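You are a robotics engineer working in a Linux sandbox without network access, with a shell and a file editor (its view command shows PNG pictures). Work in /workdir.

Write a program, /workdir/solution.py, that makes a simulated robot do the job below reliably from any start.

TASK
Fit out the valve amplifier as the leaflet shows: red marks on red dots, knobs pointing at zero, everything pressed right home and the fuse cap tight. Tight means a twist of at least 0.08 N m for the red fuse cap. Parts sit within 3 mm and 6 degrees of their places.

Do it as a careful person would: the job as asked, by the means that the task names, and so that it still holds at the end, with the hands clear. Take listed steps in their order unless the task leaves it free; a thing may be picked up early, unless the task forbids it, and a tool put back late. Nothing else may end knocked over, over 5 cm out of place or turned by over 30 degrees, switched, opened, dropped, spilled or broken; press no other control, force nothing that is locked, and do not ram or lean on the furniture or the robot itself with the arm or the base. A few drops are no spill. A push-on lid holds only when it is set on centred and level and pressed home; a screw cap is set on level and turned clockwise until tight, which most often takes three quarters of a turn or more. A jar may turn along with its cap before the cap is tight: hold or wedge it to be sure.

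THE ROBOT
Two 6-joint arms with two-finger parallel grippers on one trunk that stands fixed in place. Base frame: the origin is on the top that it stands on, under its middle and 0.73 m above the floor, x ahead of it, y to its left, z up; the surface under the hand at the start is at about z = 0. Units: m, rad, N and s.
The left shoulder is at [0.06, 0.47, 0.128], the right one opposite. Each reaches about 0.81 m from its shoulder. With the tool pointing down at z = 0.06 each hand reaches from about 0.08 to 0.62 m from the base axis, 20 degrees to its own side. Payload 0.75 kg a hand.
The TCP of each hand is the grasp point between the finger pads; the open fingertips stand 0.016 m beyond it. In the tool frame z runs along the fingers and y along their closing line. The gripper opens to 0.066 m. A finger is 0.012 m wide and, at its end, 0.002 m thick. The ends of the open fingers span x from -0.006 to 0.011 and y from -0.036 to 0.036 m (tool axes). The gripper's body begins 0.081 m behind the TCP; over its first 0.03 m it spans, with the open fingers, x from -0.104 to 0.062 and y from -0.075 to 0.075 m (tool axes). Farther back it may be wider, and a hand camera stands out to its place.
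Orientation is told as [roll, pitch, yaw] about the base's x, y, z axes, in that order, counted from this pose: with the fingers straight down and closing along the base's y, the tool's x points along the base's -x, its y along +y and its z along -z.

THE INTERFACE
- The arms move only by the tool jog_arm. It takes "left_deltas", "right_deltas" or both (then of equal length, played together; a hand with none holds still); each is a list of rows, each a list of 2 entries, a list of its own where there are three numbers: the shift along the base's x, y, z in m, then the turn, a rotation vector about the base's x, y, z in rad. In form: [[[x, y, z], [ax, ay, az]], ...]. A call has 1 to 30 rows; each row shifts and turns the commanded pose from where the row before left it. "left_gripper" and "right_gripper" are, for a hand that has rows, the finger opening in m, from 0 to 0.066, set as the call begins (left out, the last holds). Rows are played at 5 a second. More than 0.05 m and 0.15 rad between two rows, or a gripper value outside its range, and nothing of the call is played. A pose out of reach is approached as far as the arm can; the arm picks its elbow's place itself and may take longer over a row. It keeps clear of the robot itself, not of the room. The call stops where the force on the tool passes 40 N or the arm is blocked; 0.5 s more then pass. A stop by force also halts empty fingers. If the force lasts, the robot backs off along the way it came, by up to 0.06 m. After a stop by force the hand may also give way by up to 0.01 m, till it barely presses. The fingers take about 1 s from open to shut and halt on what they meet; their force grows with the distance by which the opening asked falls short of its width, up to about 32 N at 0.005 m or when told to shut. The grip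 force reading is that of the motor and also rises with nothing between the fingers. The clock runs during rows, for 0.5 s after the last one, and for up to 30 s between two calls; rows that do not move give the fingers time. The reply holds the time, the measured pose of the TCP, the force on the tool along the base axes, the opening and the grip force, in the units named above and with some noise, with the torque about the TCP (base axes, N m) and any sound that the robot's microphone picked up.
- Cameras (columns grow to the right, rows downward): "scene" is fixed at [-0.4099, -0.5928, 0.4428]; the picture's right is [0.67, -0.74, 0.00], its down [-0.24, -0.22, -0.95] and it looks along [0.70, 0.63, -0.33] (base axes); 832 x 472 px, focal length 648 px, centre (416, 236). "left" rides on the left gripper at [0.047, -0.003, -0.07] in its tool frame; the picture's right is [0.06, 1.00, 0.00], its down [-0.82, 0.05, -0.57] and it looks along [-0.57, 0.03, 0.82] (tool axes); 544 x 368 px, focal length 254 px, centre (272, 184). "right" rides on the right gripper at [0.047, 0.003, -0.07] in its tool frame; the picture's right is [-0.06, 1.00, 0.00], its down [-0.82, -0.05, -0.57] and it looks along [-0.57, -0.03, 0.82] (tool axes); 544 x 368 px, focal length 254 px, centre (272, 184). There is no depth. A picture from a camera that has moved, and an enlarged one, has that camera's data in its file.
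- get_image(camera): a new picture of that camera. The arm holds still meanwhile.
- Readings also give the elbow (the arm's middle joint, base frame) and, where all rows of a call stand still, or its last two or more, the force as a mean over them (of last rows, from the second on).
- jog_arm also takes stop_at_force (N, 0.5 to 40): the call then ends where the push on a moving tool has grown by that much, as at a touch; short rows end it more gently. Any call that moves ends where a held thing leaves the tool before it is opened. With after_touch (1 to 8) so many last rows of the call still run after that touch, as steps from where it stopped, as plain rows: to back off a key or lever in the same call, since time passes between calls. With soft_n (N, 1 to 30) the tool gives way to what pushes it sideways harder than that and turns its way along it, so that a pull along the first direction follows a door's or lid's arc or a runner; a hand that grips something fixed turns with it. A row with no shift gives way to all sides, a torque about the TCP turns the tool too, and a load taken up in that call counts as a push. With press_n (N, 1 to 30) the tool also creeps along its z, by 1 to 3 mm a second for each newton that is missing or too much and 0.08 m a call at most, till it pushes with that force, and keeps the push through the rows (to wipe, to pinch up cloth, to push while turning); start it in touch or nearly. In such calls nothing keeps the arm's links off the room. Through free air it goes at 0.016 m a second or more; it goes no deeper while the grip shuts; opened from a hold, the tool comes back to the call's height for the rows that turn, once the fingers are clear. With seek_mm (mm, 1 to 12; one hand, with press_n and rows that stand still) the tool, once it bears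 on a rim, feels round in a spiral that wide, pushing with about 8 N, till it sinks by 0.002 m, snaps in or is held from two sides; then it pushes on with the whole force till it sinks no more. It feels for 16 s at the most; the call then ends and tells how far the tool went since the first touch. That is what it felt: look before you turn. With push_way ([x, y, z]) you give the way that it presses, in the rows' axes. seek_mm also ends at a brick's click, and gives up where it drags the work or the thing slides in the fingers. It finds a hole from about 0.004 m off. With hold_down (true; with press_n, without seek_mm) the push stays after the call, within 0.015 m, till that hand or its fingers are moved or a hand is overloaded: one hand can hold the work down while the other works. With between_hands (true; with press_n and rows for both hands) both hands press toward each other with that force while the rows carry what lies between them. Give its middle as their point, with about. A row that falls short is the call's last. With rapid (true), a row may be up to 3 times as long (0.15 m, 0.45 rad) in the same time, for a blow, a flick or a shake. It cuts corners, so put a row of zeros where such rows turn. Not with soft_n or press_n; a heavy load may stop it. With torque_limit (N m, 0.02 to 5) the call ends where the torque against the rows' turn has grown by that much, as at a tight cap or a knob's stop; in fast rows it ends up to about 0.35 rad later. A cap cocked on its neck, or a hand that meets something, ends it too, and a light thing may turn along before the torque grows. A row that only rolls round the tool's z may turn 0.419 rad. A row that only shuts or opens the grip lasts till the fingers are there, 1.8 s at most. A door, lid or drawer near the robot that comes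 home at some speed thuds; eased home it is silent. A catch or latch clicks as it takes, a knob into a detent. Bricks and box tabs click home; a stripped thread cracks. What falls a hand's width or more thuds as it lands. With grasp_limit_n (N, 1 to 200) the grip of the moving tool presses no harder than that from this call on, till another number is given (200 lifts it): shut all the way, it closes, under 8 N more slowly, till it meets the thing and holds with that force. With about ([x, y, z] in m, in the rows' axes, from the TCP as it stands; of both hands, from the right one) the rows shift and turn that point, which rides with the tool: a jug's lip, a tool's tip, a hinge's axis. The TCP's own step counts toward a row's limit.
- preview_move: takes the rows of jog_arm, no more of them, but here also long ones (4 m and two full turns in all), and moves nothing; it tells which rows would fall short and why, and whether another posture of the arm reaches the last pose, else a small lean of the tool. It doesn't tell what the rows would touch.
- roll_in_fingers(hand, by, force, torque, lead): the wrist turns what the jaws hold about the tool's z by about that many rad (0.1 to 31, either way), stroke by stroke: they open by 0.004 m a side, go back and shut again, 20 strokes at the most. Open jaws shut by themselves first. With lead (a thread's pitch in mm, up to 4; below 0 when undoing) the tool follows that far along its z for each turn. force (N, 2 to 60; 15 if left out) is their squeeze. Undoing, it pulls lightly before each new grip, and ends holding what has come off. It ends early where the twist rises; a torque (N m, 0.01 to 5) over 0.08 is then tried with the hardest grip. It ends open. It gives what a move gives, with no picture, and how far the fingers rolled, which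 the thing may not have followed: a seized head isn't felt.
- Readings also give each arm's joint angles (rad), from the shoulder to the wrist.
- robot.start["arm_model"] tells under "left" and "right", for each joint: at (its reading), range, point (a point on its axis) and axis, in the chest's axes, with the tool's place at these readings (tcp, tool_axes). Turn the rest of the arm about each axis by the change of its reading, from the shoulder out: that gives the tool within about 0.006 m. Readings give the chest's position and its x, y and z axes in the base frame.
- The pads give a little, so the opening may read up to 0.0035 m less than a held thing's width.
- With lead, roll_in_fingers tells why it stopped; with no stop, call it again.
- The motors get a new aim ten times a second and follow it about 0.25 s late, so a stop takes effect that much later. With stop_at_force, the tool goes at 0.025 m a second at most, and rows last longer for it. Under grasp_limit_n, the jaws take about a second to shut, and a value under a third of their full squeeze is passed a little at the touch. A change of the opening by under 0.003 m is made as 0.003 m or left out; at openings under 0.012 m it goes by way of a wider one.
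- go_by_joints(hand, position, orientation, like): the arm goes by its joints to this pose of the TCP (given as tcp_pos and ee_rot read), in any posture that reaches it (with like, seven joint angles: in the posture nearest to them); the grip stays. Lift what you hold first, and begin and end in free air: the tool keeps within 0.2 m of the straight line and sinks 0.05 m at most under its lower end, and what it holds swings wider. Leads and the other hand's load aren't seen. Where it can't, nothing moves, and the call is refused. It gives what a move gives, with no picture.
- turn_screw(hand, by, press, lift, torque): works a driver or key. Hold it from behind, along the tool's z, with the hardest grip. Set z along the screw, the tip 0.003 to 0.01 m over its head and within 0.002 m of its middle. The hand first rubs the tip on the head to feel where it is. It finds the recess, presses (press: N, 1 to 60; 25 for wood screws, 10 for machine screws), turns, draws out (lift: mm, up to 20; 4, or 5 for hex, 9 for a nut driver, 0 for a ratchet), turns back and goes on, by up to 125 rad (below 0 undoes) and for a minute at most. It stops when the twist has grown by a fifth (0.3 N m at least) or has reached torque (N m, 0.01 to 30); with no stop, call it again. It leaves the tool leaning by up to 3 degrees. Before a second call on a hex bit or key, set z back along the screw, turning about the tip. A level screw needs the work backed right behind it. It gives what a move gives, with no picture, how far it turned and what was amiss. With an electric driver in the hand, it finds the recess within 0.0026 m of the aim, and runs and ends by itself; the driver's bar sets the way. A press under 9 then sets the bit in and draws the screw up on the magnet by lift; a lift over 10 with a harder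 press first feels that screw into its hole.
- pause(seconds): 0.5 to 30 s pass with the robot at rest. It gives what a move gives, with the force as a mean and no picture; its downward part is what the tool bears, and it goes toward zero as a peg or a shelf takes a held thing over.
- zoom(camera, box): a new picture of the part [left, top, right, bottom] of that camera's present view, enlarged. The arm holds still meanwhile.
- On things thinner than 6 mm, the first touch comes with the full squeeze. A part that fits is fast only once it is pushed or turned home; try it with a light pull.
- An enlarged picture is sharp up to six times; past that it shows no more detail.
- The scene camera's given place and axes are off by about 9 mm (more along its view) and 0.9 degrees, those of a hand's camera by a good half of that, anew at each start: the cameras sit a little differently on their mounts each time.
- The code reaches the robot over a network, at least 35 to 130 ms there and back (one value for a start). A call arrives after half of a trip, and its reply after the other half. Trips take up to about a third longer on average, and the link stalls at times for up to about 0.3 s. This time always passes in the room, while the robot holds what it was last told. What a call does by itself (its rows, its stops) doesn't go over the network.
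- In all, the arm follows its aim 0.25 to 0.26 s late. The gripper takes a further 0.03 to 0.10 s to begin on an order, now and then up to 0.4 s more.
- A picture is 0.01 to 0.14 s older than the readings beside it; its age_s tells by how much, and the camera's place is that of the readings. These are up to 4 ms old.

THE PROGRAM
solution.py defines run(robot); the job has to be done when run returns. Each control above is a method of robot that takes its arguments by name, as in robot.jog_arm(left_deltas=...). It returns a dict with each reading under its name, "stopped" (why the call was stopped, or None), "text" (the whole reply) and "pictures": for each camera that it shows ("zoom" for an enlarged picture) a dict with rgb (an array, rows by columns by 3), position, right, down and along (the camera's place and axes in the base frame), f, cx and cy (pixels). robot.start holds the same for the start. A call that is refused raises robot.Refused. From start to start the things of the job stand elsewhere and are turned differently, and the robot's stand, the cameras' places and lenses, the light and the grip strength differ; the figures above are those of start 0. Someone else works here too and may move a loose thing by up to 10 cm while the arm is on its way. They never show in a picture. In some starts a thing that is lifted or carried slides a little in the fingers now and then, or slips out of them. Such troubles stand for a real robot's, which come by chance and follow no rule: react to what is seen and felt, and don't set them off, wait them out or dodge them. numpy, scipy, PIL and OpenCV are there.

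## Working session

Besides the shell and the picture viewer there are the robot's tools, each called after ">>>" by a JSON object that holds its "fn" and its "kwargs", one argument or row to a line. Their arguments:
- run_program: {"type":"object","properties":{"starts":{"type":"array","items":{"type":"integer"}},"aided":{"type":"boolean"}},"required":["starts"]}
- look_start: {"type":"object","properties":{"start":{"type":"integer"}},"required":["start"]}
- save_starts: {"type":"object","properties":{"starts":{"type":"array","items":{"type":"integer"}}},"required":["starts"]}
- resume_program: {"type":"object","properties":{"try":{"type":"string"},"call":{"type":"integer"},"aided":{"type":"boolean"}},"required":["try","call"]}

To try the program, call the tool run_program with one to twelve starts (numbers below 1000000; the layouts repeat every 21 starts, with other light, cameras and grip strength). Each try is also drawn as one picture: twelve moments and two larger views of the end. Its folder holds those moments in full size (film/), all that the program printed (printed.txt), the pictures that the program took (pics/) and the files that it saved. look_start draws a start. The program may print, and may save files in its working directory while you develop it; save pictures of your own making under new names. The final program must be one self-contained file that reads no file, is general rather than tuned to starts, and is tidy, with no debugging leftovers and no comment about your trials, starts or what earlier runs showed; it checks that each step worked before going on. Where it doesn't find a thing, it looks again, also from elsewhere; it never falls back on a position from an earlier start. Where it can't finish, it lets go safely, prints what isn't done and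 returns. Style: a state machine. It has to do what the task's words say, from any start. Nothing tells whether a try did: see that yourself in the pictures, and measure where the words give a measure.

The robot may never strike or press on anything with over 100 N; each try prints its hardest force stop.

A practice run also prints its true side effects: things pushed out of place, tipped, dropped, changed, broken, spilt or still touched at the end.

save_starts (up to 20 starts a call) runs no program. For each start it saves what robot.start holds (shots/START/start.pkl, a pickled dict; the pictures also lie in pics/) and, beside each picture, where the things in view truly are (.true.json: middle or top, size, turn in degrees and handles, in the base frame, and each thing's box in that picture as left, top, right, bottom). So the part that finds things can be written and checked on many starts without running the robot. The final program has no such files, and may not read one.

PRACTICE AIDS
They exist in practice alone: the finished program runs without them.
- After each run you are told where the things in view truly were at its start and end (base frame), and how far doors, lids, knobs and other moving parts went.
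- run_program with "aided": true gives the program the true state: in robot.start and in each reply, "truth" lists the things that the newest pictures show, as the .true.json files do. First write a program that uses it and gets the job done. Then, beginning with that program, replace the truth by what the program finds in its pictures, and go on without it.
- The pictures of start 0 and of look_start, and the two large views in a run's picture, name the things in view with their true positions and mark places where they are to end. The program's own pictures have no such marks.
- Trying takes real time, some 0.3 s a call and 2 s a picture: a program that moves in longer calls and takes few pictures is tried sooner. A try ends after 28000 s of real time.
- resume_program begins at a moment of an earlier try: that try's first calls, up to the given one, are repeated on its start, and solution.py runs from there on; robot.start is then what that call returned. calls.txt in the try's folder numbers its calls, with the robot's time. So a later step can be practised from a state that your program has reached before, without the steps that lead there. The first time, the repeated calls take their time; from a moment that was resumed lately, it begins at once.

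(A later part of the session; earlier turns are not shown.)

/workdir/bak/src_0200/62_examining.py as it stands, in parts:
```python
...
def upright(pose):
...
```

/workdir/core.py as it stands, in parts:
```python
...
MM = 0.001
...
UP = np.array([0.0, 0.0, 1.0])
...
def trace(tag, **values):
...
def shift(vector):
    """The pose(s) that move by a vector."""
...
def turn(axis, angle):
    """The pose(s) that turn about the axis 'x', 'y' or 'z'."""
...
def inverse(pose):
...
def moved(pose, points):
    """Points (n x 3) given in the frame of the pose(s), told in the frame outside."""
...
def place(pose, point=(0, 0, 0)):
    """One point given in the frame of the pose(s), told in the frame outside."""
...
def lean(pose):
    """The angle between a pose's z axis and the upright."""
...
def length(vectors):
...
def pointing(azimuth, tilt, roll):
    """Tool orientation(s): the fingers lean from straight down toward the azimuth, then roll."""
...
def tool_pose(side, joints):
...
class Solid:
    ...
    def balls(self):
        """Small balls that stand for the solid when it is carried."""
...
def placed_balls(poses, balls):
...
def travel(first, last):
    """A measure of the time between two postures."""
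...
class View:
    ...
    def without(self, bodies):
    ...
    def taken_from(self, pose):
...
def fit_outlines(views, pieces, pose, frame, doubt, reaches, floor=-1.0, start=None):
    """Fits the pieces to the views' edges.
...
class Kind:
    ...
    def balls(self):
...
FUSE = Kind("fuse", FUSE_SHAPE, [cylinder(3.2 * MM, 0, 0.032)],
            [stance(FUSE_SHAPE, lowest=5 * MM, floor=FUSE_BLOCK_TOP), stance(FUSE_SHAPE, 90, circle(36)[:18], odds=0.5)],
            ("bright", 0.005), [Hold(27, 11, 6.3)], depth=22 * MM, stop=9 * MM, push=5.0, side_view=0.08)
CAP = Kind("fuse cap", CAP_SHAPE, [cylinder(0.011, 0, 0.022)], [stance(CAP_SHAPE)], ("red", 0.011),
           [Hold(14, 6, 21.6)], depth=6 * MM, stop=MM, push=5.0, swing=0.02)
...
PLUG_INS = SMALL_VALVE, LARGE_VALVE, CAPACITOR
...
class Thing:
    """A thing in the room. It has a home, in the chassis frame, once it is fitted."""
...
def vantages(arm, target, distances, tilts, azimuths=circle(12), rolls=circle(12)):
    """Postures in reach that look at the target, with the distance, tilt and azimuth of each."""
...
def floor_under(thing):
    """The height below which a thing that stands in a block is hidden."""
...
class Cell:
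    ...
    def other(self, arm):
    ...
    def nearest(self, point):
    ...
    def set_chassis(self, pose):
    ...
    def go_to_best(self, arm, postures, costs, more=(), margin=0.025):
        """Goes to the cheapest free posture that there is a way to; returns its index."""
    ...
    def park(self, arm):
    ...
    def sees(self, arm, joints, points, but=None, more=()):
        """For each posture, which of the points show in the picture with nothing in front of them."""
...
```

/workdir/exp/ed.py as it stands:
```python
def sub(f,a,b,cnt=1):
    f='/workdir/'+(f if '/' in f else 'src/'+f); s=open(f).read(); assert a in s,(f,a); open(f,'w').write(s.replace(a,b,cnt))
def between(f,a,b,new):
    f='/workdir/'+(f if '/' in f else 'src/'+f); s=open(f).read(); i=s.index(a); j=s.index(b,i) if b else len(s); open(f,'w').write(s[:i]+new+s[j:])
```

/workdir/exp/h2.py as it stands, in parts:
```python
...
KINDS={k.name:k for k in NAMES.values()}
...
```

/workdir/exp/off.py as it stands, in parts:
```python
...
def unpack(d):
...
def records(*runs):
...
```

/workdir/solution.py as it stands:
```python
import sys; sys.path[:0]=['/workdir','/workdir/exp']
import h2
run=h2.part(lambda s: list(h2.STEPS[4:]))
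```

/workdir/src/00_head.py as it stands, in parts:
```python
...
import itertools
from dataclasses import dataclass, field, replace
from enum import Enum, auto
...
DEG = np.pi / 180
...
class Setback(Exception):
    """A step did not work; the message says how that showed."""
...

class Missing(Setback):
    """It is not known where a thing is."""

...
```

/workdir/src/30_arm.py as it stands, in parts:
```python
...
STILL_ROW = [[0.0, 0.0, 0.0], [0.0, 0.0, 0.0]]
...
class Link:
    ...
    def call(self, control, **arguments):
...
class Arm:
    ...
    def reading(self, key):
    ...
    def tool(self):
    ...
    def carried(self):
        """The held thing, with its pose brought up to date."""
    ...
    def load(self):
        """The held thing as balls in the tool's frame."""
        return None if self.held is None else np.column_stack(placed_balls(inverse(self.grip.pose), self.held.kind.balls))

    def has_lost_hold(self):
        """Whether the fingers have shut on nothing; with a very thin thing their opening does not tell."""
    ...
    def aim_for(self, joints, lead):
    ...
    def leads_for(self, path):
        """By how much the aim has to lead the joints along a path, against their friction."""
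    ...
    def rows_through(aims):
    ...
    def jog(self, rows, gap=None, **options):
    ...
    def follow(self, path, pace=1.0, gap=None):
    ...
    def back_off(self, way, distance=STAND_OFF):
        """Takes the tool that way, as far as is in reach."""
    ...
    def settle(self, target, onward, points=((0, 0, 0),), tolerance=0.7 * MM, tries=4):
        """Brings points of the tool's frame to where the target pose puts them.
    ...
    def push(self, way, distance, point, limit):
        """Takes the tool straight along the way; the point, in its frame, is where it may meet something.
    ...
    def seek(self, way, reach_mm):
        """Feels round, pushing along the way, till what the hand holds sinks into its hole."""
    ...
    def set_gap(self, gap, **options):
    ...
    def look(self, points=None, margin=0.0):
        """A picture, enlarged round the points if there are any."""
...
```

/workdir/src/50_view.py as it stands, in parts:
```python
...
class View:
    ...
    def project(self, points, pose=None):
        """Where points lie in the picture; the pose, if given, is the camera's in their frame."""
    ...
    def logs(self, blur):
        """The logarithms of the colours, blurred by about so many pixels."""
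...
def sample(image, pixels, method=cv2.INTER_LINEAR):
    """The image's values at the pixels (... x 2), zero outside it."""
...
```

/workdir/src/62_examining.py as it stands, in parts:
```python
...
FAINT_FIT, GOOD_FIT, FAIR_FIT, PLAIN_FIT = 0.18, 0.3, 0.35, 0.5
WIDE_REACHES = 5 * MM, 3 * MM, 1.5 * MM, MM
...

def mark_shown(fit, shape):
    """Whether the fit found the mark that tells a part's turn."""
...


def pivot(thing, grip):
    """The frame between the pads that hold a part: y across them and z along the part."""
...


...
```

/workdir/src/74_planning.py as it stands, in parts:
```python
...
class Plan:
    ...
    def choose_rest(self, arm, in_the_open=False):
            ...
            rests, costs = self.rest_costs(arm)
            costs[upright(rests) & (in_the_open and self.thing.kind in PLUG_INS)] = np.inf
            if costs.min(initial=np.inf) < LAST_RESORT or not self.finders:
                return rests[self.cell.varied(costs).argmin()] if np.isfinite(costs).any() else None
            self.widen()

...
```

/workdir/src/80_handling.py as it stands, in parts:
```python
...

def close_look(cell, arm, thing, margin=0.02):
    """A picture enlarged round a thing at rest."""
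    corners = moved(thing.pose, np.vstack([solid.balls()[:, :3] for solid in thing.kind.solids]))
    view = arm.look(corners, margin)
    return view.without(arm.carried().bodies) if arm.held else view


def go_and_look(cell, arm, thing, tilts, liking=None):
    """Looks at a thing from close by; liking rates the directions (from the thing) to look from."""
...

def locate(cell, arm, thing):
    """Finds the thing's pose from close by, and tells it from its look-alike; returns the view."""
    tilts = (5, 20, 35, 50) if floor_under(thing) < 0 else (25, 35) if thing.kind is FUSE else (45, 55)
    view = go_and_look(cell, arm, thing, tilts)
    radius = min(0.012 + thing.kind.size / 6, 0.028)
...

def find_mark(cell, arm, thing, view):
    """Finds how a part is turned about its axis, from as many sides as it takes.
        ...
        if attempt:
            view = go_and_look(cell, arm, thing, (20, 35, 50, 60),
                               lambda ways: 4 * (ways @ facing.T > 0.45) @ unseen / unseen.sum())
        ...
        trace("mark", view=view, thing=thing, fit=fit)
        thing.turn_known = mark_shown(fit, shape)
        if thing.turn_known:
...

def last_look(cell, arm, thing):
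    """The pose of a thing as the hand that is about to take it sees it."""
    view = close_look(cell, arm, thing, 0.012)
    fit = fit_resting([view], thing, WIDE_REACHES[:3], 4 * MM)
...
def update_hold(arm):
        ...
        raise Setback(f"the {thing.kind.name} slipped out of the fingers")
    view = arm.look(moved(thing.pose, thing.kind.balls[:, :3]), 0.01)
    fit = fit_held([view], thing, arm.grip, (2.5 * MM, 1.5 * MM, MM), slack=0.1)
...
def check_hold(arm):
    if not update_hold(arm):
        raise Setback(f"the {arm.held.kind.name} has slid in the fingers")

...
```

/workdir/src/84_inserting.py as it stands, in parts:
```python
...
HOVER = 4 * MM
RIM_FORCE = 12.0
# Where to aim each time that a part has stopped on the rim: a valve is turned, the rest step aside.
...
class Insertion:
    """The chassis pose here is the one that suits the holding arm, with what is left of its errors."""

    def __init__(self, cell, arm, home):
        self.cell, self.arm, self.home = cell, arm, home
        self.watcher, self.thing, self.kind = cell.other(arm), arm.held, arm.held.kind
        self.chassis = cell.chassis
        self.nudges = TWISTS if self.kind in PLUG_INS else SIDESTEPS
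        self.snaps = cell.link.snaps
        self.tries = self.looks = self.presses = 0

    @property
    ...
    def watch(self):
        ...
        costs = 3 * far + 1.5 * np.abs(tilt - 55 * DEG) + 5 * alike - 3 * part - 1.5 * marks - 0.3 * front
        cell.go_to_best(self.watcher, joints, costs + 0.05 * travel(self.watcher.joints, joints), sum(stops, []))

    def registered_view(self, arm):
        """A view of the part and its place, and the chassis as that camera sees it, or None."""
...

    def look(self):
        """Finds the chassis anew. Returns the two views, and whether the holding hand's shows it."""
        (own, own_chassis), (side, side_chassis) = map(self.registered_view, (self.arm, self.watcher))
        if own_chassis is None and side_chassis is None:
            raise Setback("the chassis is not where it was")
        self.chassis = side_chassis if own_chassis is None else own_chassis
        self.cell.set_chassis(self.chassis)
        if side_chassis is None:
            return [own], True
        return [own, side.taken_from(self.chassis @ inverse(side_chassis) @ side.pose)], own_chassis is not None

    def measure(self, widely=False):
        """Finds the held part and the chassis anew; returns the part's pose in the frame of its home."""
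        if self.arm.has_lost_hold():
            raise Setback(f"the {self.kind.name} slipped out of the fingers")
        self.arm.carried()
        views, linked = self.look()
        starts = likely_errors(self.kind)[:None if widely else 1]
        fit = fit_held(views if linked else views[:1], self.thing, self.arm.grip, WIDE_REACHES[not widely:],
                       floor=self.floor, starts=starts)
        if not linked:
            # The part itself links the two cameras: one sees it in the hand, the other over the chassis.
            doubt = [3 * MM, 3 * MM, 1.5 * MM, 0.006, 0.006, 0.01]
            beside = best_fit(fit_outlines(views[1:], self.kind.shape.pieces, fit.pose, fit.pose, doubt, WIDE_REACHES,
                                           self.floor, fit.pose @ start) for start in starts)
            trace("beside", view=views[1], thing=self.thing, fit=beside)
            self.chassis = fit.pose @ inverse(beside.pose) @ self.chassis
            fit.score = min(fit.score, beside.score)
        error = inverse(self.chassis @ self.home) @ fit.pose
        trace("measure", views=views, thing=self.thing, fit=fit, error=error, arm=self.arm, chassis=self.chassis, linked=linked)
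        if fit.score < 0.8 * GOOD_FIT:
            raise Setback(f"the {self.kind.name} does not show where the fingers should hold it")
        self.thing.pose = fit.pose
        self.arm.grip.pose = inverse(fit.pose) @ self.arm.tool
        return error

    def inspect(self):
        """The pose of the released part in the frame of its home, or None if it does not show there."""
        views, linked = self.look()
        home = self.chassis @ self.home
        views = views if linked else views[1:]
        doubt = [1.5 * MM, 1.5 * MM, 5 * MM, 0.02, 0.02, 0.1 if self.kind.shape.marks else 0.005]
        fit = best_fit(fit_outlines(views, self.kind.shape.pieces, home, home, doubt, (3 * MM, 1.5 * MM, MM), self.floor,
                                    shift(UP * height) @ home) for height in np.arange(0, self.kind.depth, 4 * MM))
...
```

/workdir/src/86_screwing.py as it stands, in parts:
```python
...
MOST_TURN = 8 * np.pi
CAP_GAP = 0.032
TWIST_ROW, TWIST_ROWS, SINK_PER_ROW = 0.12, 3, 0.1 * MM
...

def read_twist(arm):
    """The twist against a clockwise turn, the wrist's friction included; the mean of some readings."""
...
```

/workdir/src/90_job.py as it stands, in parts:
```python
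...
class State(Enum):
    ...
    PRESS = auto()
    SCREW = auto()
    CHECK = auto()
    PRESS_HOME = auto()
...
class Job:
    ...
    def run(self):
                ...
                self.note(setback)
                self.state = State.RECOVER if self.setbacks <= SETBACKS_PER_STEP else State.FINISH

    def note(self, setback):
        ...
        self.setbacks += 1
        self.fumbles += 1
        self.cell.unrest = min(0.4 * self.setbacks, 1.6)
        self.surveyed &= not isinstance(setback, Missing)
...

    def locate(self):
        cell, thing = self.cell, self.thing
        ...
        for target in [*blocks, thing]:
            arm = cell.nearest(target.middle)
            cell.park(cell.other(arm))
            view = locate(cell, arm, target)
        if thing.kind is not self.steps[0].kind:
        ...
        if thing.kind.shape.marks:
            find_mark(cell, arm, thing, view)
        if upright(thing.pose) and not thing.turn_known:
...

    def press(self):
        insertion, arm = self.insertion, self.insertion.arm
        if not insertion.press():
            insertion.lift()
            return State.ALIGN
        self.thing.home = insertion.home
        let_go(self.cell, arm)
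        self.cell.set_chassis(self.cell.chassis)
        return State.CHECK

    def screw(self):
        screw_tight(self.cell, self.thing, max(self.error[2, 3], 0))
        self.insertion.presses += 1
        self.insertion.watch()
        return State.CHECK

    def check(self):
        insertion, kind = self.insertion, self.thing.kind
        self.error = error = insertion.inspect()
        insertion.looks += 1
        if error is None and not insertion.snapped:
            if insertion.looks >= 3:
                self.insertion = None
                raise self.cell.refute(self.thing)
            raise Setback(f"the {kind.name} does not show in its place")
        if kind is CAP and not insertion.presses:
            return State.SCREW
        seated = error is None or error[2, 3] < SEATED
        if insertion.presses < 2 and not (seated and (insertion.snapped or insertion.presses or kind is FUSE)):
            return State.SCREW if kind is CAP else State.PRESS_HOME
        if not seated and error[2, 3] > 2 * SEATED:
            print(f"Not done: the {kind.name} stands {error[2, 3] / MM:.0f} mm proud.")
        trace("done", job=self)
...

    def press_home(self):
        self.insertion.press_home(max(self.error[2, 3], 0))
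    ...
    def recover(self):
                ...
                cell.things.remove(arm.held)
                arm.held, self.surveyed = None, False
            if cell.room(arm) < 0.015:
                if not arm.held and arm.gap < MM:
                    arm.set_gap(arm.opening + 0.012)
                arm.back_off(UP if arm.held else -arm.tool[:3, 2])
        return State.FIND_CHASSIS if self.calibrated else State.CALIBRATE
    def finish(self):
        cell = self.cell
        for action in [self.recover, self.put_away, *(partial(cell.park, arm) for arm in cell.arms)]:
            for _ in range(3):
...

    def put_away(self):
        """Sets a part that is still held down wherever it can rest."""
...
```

```bash
cd /workdir && sed -n 40,80p exp/off.py | cut -c1-160 | grep -n "^def" ; sed -n 10,50p src/54_shapes.py | cut -c1-150; grep -n "def \|^class" src/50_view.py; cat > /tmp/a.py <<'E'
import sys,glob
sys.path[:0]=['/workdir','/workdir/exp']
from off import *
import h2
rows=[];ims=[]
for d in sorted(glob.glob('/workdir/runs/027*')):
    for r in records(d.split('/')[-1]):
        if r['tag']=='mark' and 'knob' not in r['kind']:
            v=unpack(r['views'][0]); k=h2.KINDS[r['kind']]; sh=k.shape
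            f=fit_outlines([v],sh.pieces,r['pose'],r['pose'],[1e-4]*6,(1.2*MM,),floor_under(Thing(k,r['pose'])))
            i=len(sh.body); c=sh.marks[0].corners; mid=c.mean(0)
            line=mid+np.outer(np.linspace(-4,4,9),UP*MM)
            pts=moved(r['pose']@turn('z',np.array([0,-0.35,0.35])),line)
            lg=sample(v.logs(0.7),v.project(pts.reshape(-1,3))).reshape(3,9,3); red=np.median(lg[...,0]-lg[...,1],1)
            rows.append((round(float(red[0]-red[1:].min()),2),round(float(f.support[i]),2),int(f.amount[i]*1000),d[-2:],r['n'][0]))
for x in sorted(rows): print('%.2f/%.2f/%d(%s:%d)'%x,end=' ')
E
python3 /tmp/a.py 2>&1 | tail -12 | cut -c1-2600
```

```text
3:def overlay(v,pieces,pose,floor=-1,im=None,gamma=0.75):
8:def records(*runs):
16:def n6(pose): x=numbers(pose); return np.r_[x[:3]*1000,np.degrees(x[3:])].round(1)
17:def crop(v,im,pts,pad=0.25,size=360):
20:def closeup(v,shape,pose,floor=-1,size=360,label='',pieces=None,gamma=0.7):

class Piece:
    """A solid piece hides all behind it, a glass one only the solid pieces, a flat one nothing."""

    def __init__(self, corners, look, weight=1.0, make="solid"):
        self.corners, self.look, self.weight, self.make = MM * np.array(corners, float), look, weight, make
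        if make != "flat":
            self.faces = np.unique(ConvexHull(self.corners).equations.round(6), axis=0)

    def hides(self, eye, points):
        """Whether the piece lies between the eye and each of the points."""
        start = self.faces[:, :3] @ eye + self.faces[:, 3] + 0.15 * MM
        slope = (points - eye) @ self.faces[:, :3].T
        share = -start / np.where(slope == 0, 1e-12, slope)
        return np.where(slope < 0, share, 0).max(1) < np.where(slope >= 0, share, 1).min(1).clip(max=1)


def pins(places, depth=16, radius=1.55):
    return [Piece(lathe([(-depth, 0.6), (1.1 - depth, radius), (0, radius)], *place / MM, sides=12), "any", 0.7)
            for place in places]


def red_rib(radius, bottom, top):
    return Piece(brick((-1.7, 1.7), (-radius - 0.6, -radius + 0.2), (bottom, top)), "red", 3.0)


def mica(height):
    return Piece(lathe([(height - 0.35, 11), (height + 0.35, 11)]), "bright", 0.7, make="flat")


def glass(profile):
    return Piece(lathe(profile), "any", 0.4, "glass")


@dataclass(eq=False)
class Shape:
    """The body looks the same all round its z axis, if there are marks; the marks tell its turn."""
    body: list
    marks: list = field(default_factory=list)

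    @property
11:def finger_corners(tool, opening):
16:class View:
19:    def __init__(self, picture, arm):
31:    def blot(self, bodies):
40:    def without(self, bodies):
45:    def taken_from(self, pose):
50:    def project(self, points, pose=None):
56:    def rays(self, pixels):
60:    def on_level(self, pixels, height):
65:    def shows(self, pixels):
68:    def shows_well(self, pixels):
71:    def logs(self, blur):
79:def sample(image, pixels, method=cv2.INTER_LINEAR):
89:def plane(xs, ys, z):
95:def peak_offset(before, at, after):
-0.01/0.00/0(28:74) 0.00/0.00/0(28:53) -0.00/0.00/0(36:84) 0.00/0.00/0(36:85) -0.00/0.00/0(36:96) 0.00/0.00/0(36:97) 0.00/0.00/11(32:53) 0.00/0.01/1(28:99) 0.01/0.00/0(28:52) 0.01/0.00/0(32:54) 0.02/0.00/0(36:65) 0.03/0.00/0(36:120) 0.03/0.01/3(28:79) 0.03/0.02/1(28:69) 0.06/0.00/0(36:22) 0.11/0.00/0(36:121) 0.19/0.44/11(30:50) 0.24/0.26/13(36:113) 0.25/0.27/21(36:20) 0.27/0.17/13(28:98) 0.28/0.30/25(36:94) 0.29/0.25/13(36:118) 0.30/0.38/21(36:21) 0.31/0.15/13(28:73) 0.32/0.16/13(28:68) 0.32/0.31/25(36:89) 0.35/0.42/15(28:54) 0.38/0.60/24(34:57) 0.41/0.69/24(34:38) 0.41/0.72/23(34:32) 0.42/0.43/25(28:78) 0.43/0.39/25(36:82) 0.44/0.49/25(28:95) 0.51/0.68/24(32:59) 0.52/0.39/24(32:52) 0.53/0.76/24(34:35) 0.57/0.25/26(32:55) 0.57/0.53/21(36:42) 0.60/0.77/24(34:54) 0.63/0.56/21(28:14) 0.63/0.75/24(34:15) 0.64/0.65/21(32:14) 0.65/0.61/21(30:14) 0.65/0.67/26(36:37) 0.67/0.57/25(28:45) 0.70/0.62/21(36:23) 0.71/0.52/19(28:32) 0.73/0.78/26(32:36) 0.75/0.53/26(36:15) 0.76/0.61/21(36:66) 0.77/0.54/17(28:55) 0.78/0.47/26(30:32) 0.78/0.54/29(28:27) 0.79/0.65/26(30:46) 0.79/0.74/24(32:30) 0.80/0.74/26(32:33) 0.82/0.39/28(30:49) 0.83/0.67/25(36:58) 0.85/0.71/26(30:26) 0.88/0.48/28(36:90) 0.89/0.45/24(30:51) 0.90/0.47/30(36:114) 0.90/0.49/24(30:52) 0.91/0.40/30(36:83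) 0.91/0.68/24(28:75) 0.92/0.62/24(28:80) 0.93/0.60/25(28:70) 0.93/0.69/24(30:29) 0.94/0.41/30(36:119) 0.94/0.42/30(36:95) 0.94/0.68/24(28:100) 
```

```bash
cd /workdir && python3 - <<'E'
import sys; sys.path.insert(0,'exp')
from ed import *
between('62_examining.py','def mark_shown','def pivot','''def mark_shown(view, fit, shape):
    """Whether the fit found the mark that tells a part's turn: by its edges, or as redder than beside it."""
    index = len(shape.body)
    line = shape.marks[0].corners.mean(0) + np.outer(np.linspace(-4, 4, 9), UP * MM)
    colours = sample(view.logs(0.7), view.project(moved(fit.pose @ turn("z", np.array([0, -0.35, 0.35])), line)))
    on, *beside = np.median(colours[..., 0] - colours[..., 1], 1)
    return fit.amount[index] > 0.012 and (fit.support[index] > 0.5 or on - min(beside) > 0.3)


''')
sub('80_handling.py','mark_shown(fit, shape)','mark_shown(view, fit, shape)')

sub('00_head.py','''class Missing(Setback):''','''class Slid(Setback):
    """A part is still held, but in another way than was planned for."""


class Missing(Setback):''')
sub('80_handling.py','''        raise Setback(f"the {arm.held.kind.name} has slid in the fingers")''','''        raise Slid(f"the {arm.held.kind.name} has slid in the fingers")''')

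# looking: more distances, and the other arm where the nearer one cannot
between('80_handling.py','def go_and_look','def locate','''def go_and_look(cell, thing, tilts, liking=None):
    """Looks at a thing from close by, with the nearer camera if it can; liking rates the directions to look from."""
    distance = max(0.2, 2.0 * length(np.ptp(thing.kind.shape.corners, axis=0)))
    points = moved(thing.pose, thing.kind.balls[:, :3])
    points = points[points[:, 2] > floor_under(thing)][::max(1, len(points) // 12)]
    nearer = cell.nearest(thing.middle)
    for arm, shares in ((nearer, (1, 1.3)), (nearer, (0.7, 1.7)), (cell.other(nearer), (0.7, 1, 1.3, 1.7))):
        joints, far, tilt, azimuth = vantages(arm, thing.middle, distance * np.array(shares), DEG * np.array(tilts))
        if len(joints):
            costs = 0.12 * travel(arm.joints, joints) + far - 2 * cell.sees(arm, joints, points, thing).mean(1)
            costs += tilt if liking is None else -liking(-pointing(azimuth, tilt, 0)[:, :3, 2])
            cell.park(cell.other(arm))
            with suppress(NoWay):
                cell.go_to_best(arm, joints, costs)
                return close_look(arm, thing, 0.03)
    raise Setback(f"no camera can get at the {thing.kind.name}")


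''')
sub('00_head.py','from dataclasses','from contextlib import suppress\nfrom dataclasses')
sub('80_handling.py','''def close_look(cell, arm, thing, margin=0.02):
    """A picture enlarged round a thing at rest."""
    corners = moved(thing.pose, np.vstack([solid.balls()[:, :3] for solid in thing.kind.solids]))
    view = arm.look(corners, margin)
    return view.without(arm.carried().bodies) if arm.held else view
''','''def close_look(arm, thing, margin):
    """A picture enlarged round a thing."""
    return arm.look(moved(thing.pose, thing.kind.balls[:, :3]), margin)
''')
sub('80_handling.py','def locate(cell, arm, thing):','def locate(cell, thing):')
sub('80_handling.py','view = go_and_look(cell, arm, thing, tilts)','view = go_and_look(cell, thing, tilts)')
sub('80_handling.py','def find_mark(cell, arm, thing, view):','def find_mark(cell, thing, view):')
sub('80_handling.py','go_and_look(cell, arm, thing, (20, 35, 50, 60),','go_and_look(cell, thing, (20, 35, 50, 60),')
sub('80_handling.py','def last_look(cell, arm, thing):','def last_look(arm, thing):')
sub('80_handling.py','close_look(cell, arm, thing, 0.012)','close_look(arm, thing, 0.012)')
sub('80_handling.py','last_look(cell, arm, thing)','last_look(arm, thing)')
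sub('80_handling.py','view = arm.look(moved(thing.pose, thing.kind.balls[:, :3]), 0.01)','view = close_look(arm, thing, 0.01)')
sub('86_screwing.py','last_look(cell, arm, ','last_look(arm, ')
sub('90_job.py','''            arm = cell.nearest(target.middle)
            cell.park(cell.other(arm))
            view = locate(cell, arm, target)''','''            view = locate(cell, target)''')
sub('90_job.py','find_mark(cell, arm, thing, view)','find_mark(cell, thing, view)')

# load swings
sub('30_arm.py','''        """The held thing as balls in the tool's frame."""
        return None if self.held is None else np.column_stack(placed_balls(inverse(self.grip.pose), self.held.kind.balls))
''','''        """The held thing as balls in the tool's frame, with some room for it to swing."""
        if self.held is None:
            return None
        centres, radii = placed_balls(inverse(self.grip.pose), self.held.kind.balls)
        return np.column_stack([centres, radii + 0.1 * length(centres)])
''')

# rests near where the part is
sub('74_planning.py','''            costs[upright(rests) & (in_the_open and self.thing.kind in PLUG_INS)] = np.inf
''','''            costs[upright(rests) & (in_the_open and self.thing.kind in PLUG_INS)] = np.inf
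            costs += 2 * length(place(rests) - place(arm.carried().pose))
''')

# insertion
sub('84_inserting.py','''    """The chassis pose here is the one that suits the holding arm, with what is left of its errors."""
''','''    """The chassis pose here is the one that suits the holding arm, with what is left of its errors.

    The bias takes what the watching camera sees to what the holding hand's would; it is None till it is known.
    """
''')
sub('84_inserting.py','''        self.chassis = cell.chassis
        self.nudges''','''        self.chassis, self.bias = cell.chassis, None
        self.nudges''')
sub('84_inserting.py','''        self.tries = self.looks = self.presses = 0
''','''        self.tries = self.looks = self.seatings = self.presses = 0
        self.easy_twists = []
''')
sub('84_inserting.py','''    @property
    def height(self):
        """How far the held part is above its home."""
        return (inverse(self.chassis @ self.home) @ self.arm.carried().pose)[2, 3]
''','''    @property
    def reckoned(self):
        """The held part's pose in the frame of its home, by the arm's readings."""
        return inverse(self.chassis @ self.home) @ self.arm.carried().pose

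    @property
    def height(self):
        return self.reckoned[2, 3]

    @property
    def at_its_place(self):
        """Whether the part is still held, and so low over its place that it may have caught there."""
        return (self.arm.held is self.thing and self.height < self.kind.depth + HOVER
                and length(place(self.reckoned)[:2]) < 0.015)
''')
sub('84_inserting.py','''joints), sum(stops, []))
''','''joints), sum(stops, []))
        self.bias = None
''')
between('84_inserting.py','    def look(self):','    def inspect','''    def look(self):
        """Finds the chassis anew. Returns the views that can be used, and whether the holding hand's shows it."""
        (own, own_chassis), (side, side_chassis) = map(self.registered_view, (self.arm, self.watcher))
        if own_chassis is None and side_chassis is None:
            raise Setback("the chassis is not where it was")
        if own_chassis is None:
            self.chassis = side_chassis if self.bias is None else self.bias @ side_chassis
        else:
            self.chassis = own_chassis
        self.cell.set_chassis(self.chassis)
        if side_chassis is None:
            return [own], True
        bias = self.chassis @ inverse(side_chassis)
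        if own_chassis is not None:
            self.bias = bias
        return [own, side.taken_from(bias @ side.pose)], own_chassis is not None

    def link_by_part(self, view, pose, starts):
        """Finds the bias from the part itself: one camera sees it in the hand, the other over the chassis."""
        doubt = [3 * MM, 3 * MM, 1.5 * MM, 0.006, 0.006, 0.01]
        fit = best_fit(fit_outlines([view], self.kind.shape.pieces, pose, pose, doubt, WIDE_REACHES, self.floor, pose @ start)
                       for start in starts)
        trace("beside", view=view, thing=self.thing, fit=fit)
        if fit.score >= (0.8 * GOOD_FIT if self.bias is None else FAIR_FIT):
            change = pose @ inverse(fit.pose)
            self.chassis, self.bias = change @ self.chassis, change if self.bias is None else change @ self.bias
        elif self.bias is None:
            raise Setback(f"no camera sees both the {self.kind.name} and the chassis")

    def measure(self, widely=False):
        """Finds the held part and the chassis anew; returns the part's pose in the frame of its home."""
        if self.arm.has_lost_hold():
            raise Setback(f"the {self.kind.name} slipped out of the fingers")
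        self.arm.carried()
        views, linked = self.look()
        starts = likely_errors(self.kind)[:None if widely else 1]
        fit = fit_held(views if linked else views[:1], self.thing, self.arm.grip, WIDE_REACHES[not widely:],
                       floor=self.floor, starts=starts)
        if not linked:
            self.link_by_part(views[1], fit.pose, starts)
        trace("measure", views=views, thing=self.thing, fit=fit, error=inverse(self.chassis @ self.home) @ fit.pose, arm=self.arm, chassis=self.chassis, linked=linked)
        if fit.score < 0.8 * GOOD_FIT:
            raise Setback(f"the {self.kind.name} does not show where the fingers should hold it")
        self.arm.grip.pose = inverse(fit.pose) @ self.arm.tool
        return self.reckoned

''')
sub('84_inserting.py','''        doubt = [1.5 * MM, 1.5 * MM, 5 * MM, 0.02, 0.02, 0.1 if self.kind.shape.marks else 0.005]
''','''        aside = 1.5 * MM if len(views) > 1 else 0.4 * MM
        doubt = [aside, aside, 5 * MM, 0.02, 0.02, 0.1 if self.kind.shape.marks else 0.005]
''')
between('84_inserting.py','    def press(self):','    def press_home','''    def press(self):
        """Pushes the part in, feeling for the way if it stops on the rim; returns whether it went in."""
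        if not self.push() and not self.snapped and self.kind is not FUSE:
            self.arm.seek(self.down, 3)
            if not self.snapped:
                self.push()
        deep = self.kind.depth + 2 * MM if self.kind is CAP else 0.75 * self.kind.depth
        if self.snapped or self.height > deep:
            return self.snapped
        if self.kind in (FUSE, CAP):
            # The fingers hide what the holder does not, so the look can only tell that the chassis has stayed.
            self.look()
        else:
            self.measure(widely=True)
        return self.height < deep and self.miss(self.reckoned) < 3.5 * MM and lean(self.reckoned) < 10 * DEG

    def draw_out(self):
        """Draws the part up with a light pull; returns False if it holds fast."""
        way_out = self.kind.depth + HOVER - self.height
        if way_out > 0 and self.arm.push(-self.down, way_out, self.feet.mean(0), lambda _: LIGHT_PULL) > HOVER:
            return False
        self.arm.back_off(-self.down, 2 * HOVER)
        return True

    def try_anew(self):
        self.tries = (self.tries + 1) % len(self.nudges)
        if self.tries == 0:
            raise Setback(f"the {self.kind.name} does not go into its place")
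        check_hold(self.arm)
        self.measure(widely=True)

''')
sub('84_inserting.py','RIM_FORCE = 12.0','RIM_FORCE, LIGHT_PULL = 12.0, 10.0')

between('90_job.py','    def press(self):','    def check','''    def press(self):
        if self.insertion.press() or not self.insertion.draw_out():
            return State.RELEASE
        self.insertion.try_anew()
        return State.ALIGN

    def release(self):
        self.thing.home = self.insertion.home
        let_go(self.cell, self.insertion.arm)
        self.cell.set_chassis(self.cell.chassis)
        return State.CHECK

    def seat(self):
        self.insertion.seatings += 1
        seat_cap(self.cell, self.thing, self.error[2, 3])
        self.insertion.watch()
        return State.CHECK

    def screw(self):
        screw_tight(self.cell, self.thing, max(self.error[2, 3], 0), self.insertion.easy_twists)
        self.insertion.presses += 1
        self.insertion.watch()
        return State.CHECK

''')
sub('90_job.py','''        if kind is CAP and not insertion.presses:
            return State.SCREW
''','''        if kind is CAP and error[2, 3] > CAP_ON_RIM and insertion.seatings <= self.setbacks:
            return State.SEAT
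        if kind is CAP and not insertion.presses:
            return State.SCREW
''')
sub('90_job.py','''    SCREW = auto()
''','''    RELEASE = auto()
    SEAT = auto()
    SCREW = auto()
''')
sub('90_job.py','''                self.state = State.RECOVER if self.setbacks <= SETBACKS_PER_STEP else State.FINISH
''','''                self.state = State.CHOOSE if isinstance(setback, Slid) else State.RECOVER
                if self.setbacks > SETBACKS_PER_STEP:
                    self.state = State.FINISH
''')
sub('90_job.py','''        self.fumbles += 1
        self.cell.unrest''','''        self.fumbles += not isinstance(setback, Slid)
        self.cell.unrest''')
sub('90_job.py','''                arm.held, self.surveyed = None, False
            if cell''','''                arm.held, self.surveyed = None, False
        if self.insertion and self.insertion.at_its_place and not self.insertion.draw_out():
            return State.RELEASE
        for arm in cell.arms:
            if cell''')
sub('90_job.py','''        for action in [self.recover, self.put_away,''','''        for action in [self.free_hands, self.put_away,''')
sub('90_job.py','''    def put_away(self):''','''    def free_hands(self):
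        if self.recover() is State.RELEASE:
            self.release()

    def put_away(self):''')

# screwing
sub('86_screwing.py','CAP_GAP = 0.032','CAP_GAP, CAP_ON_RIM = 0.032, 4.3 * MM')
between('86_screwing.py','def read_twist',None,'''def grip_cap(arm, tool):
    arm.settle(tool, -UP)
    arm.set_gap(0.0)
    if abs(arm.opening - CAP.holds[0].width * MM) > 4 * MM:
        raise Setback("the fuse cap is not between the fingers")


def seat_cap(cell, cap, height):
    """Takes the cap that has stopped on the holder's rim, and feels with it for the way down."""
    arm, path = come_to_cap(cell, cap, height)
    grip_cap(arm, shift(UP * (height - 3 * MM)) @ tool_pose(arm.side, path[0]))
    arm.seek(-UP, 5)
    arm.set_gap(CAP_GAP)
    arm.back_off(UP)


def read_twist(arm):
    """The twist against a clockwise turn, the wrist's friction included; the mean of some readings."""
    twists = [-arm.reading("moment") @ arm.tool[:3, 2]]
    for _ in range(2):
        arm.link.call("pause", seconds=0.5)
        twists.append(-arm.reading("moment") @ arm.tool[:3, 2])
    return np.mean(twists)


def stroke(arm, path, easy):
    """Turns the gripped cap along the joint path; returns the rows played, and whether it came tight.

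    easy collects the twists of the free turning. The stroke also ends where the hand is pushed aside.
    """
    leads, planned = arm.leads_for(path), place(tool_pose(arm.side, path))
    planned += place(arm.tool) - planned[0]
    aims = shift(-np.outer(np.arange(len(path)), UP * SINK_PER_ROW)) @ arm.aim_for(path, leads)
    for played in range(TWIST_ROWS, len(path), TWIST_ROWS):
        reply = arm.jog(arm.rows_through(aims[played - TWIST_ROWS:played + 1]))
        twist, miss = read_twist(arm), place(arm.tool) - planned[played]
        tight = len(easy) > 1 and twist > np.median(easy) + TIGHT_TWIST
        trace("twist", roll=played * TWIST_ROW, twist=twist, aside=length(miss[:2]) / MM, sunk=-miss[2] / MM, resists=tight)
        if tight or reply["stopped"] or length(miss[:2]) > 4 * MM:
            break
        easy.append(twist)
    arm.lead = leads[played]
    arm.jog([[(UP * max(played * SINK_PER_ROW + miss[2], 0)).tolist(), STILL_ROW[1]]])
    return played, tight


def screw_tight(cell, cap, height, easy):
    """Screws on the cap that stands on its holder, till it is tight at once under a new grip as well."""
    arm, path = come_to_cap(cell, cap, height)
    was_tight, total = False, 0
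    while total * TWIST_ROW < MOST_TURN:
        grip_cap(arm, tool_pose(arm.side, path[0]))
        played, tight = stroke(arm, path, easy)
        arm.set_gap(CAP_GAP)
        if was_tight and tight and played <= 2 * TWIST_ROWS:
            return arm.back_off(UP)
        arm.follow(path[played::-1])
        was_tight, total = tight, total + played
    raise Setback("the fuse cap does not come tight")
''')
E
python3 build.py && python3 -c "import core" && grep -n "locate(\|close_look(\|go_and_look(" src/*.py | cut -c1-120
```

```text
2859 lines
src/80_handling.py:5:def close_look(arm, thing, margin):
src/80_handling.py:10:def go_and_look(cell, thing, tilts, liking=None):
src/80_handling.py:24:                return close_look(arm, thing, 0.03)
src/80_handling.py:28:def locate(cell, thing):
src/80_handling.py:31:    view = go_and_look(cell, thing, tilts)
src/80_handling.py:56:            view = go_and_look(cell, thing, (20, 35, 50, 60),
src/80_handling.py:77:    view = close_look(arm, thing, 0.012)
src/80_handling.py:116:    view = close_look(arm, thing, 0.01)
src/90_job.py:109:    def locate(self):
src/90_job.py:113:            view = locate(cell, target)
```

```bash
cd /workdir && python3 - <<'E'
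import sys; sys.path.insert(0,'exp')
from ed import *
sub('84_inserting.py','''        way_out = self.kind.depth + HOVER - self.height
        if way_out > 0 and self.arm.push(-self.down, way_out, self.feet.mean(0), lambda _: LIGHT_PULL) > HOVER:
''','''        way_out = max(self.kind.depth - self.height, 0) + HOVER
        if self.arm.push(-self.down, way_out, self.feet.mean(0), lambda _: LIGHT_PULL) > HOVER / 2:
''')
E
python3 build.py && cp dev_full.py solution.py && cat solution.py
```

```text
2859 lines
import sys; sys.path[:0]=['/workdir','/workdir/exp']
import h2
def run(robot): h2.full(robot)
```

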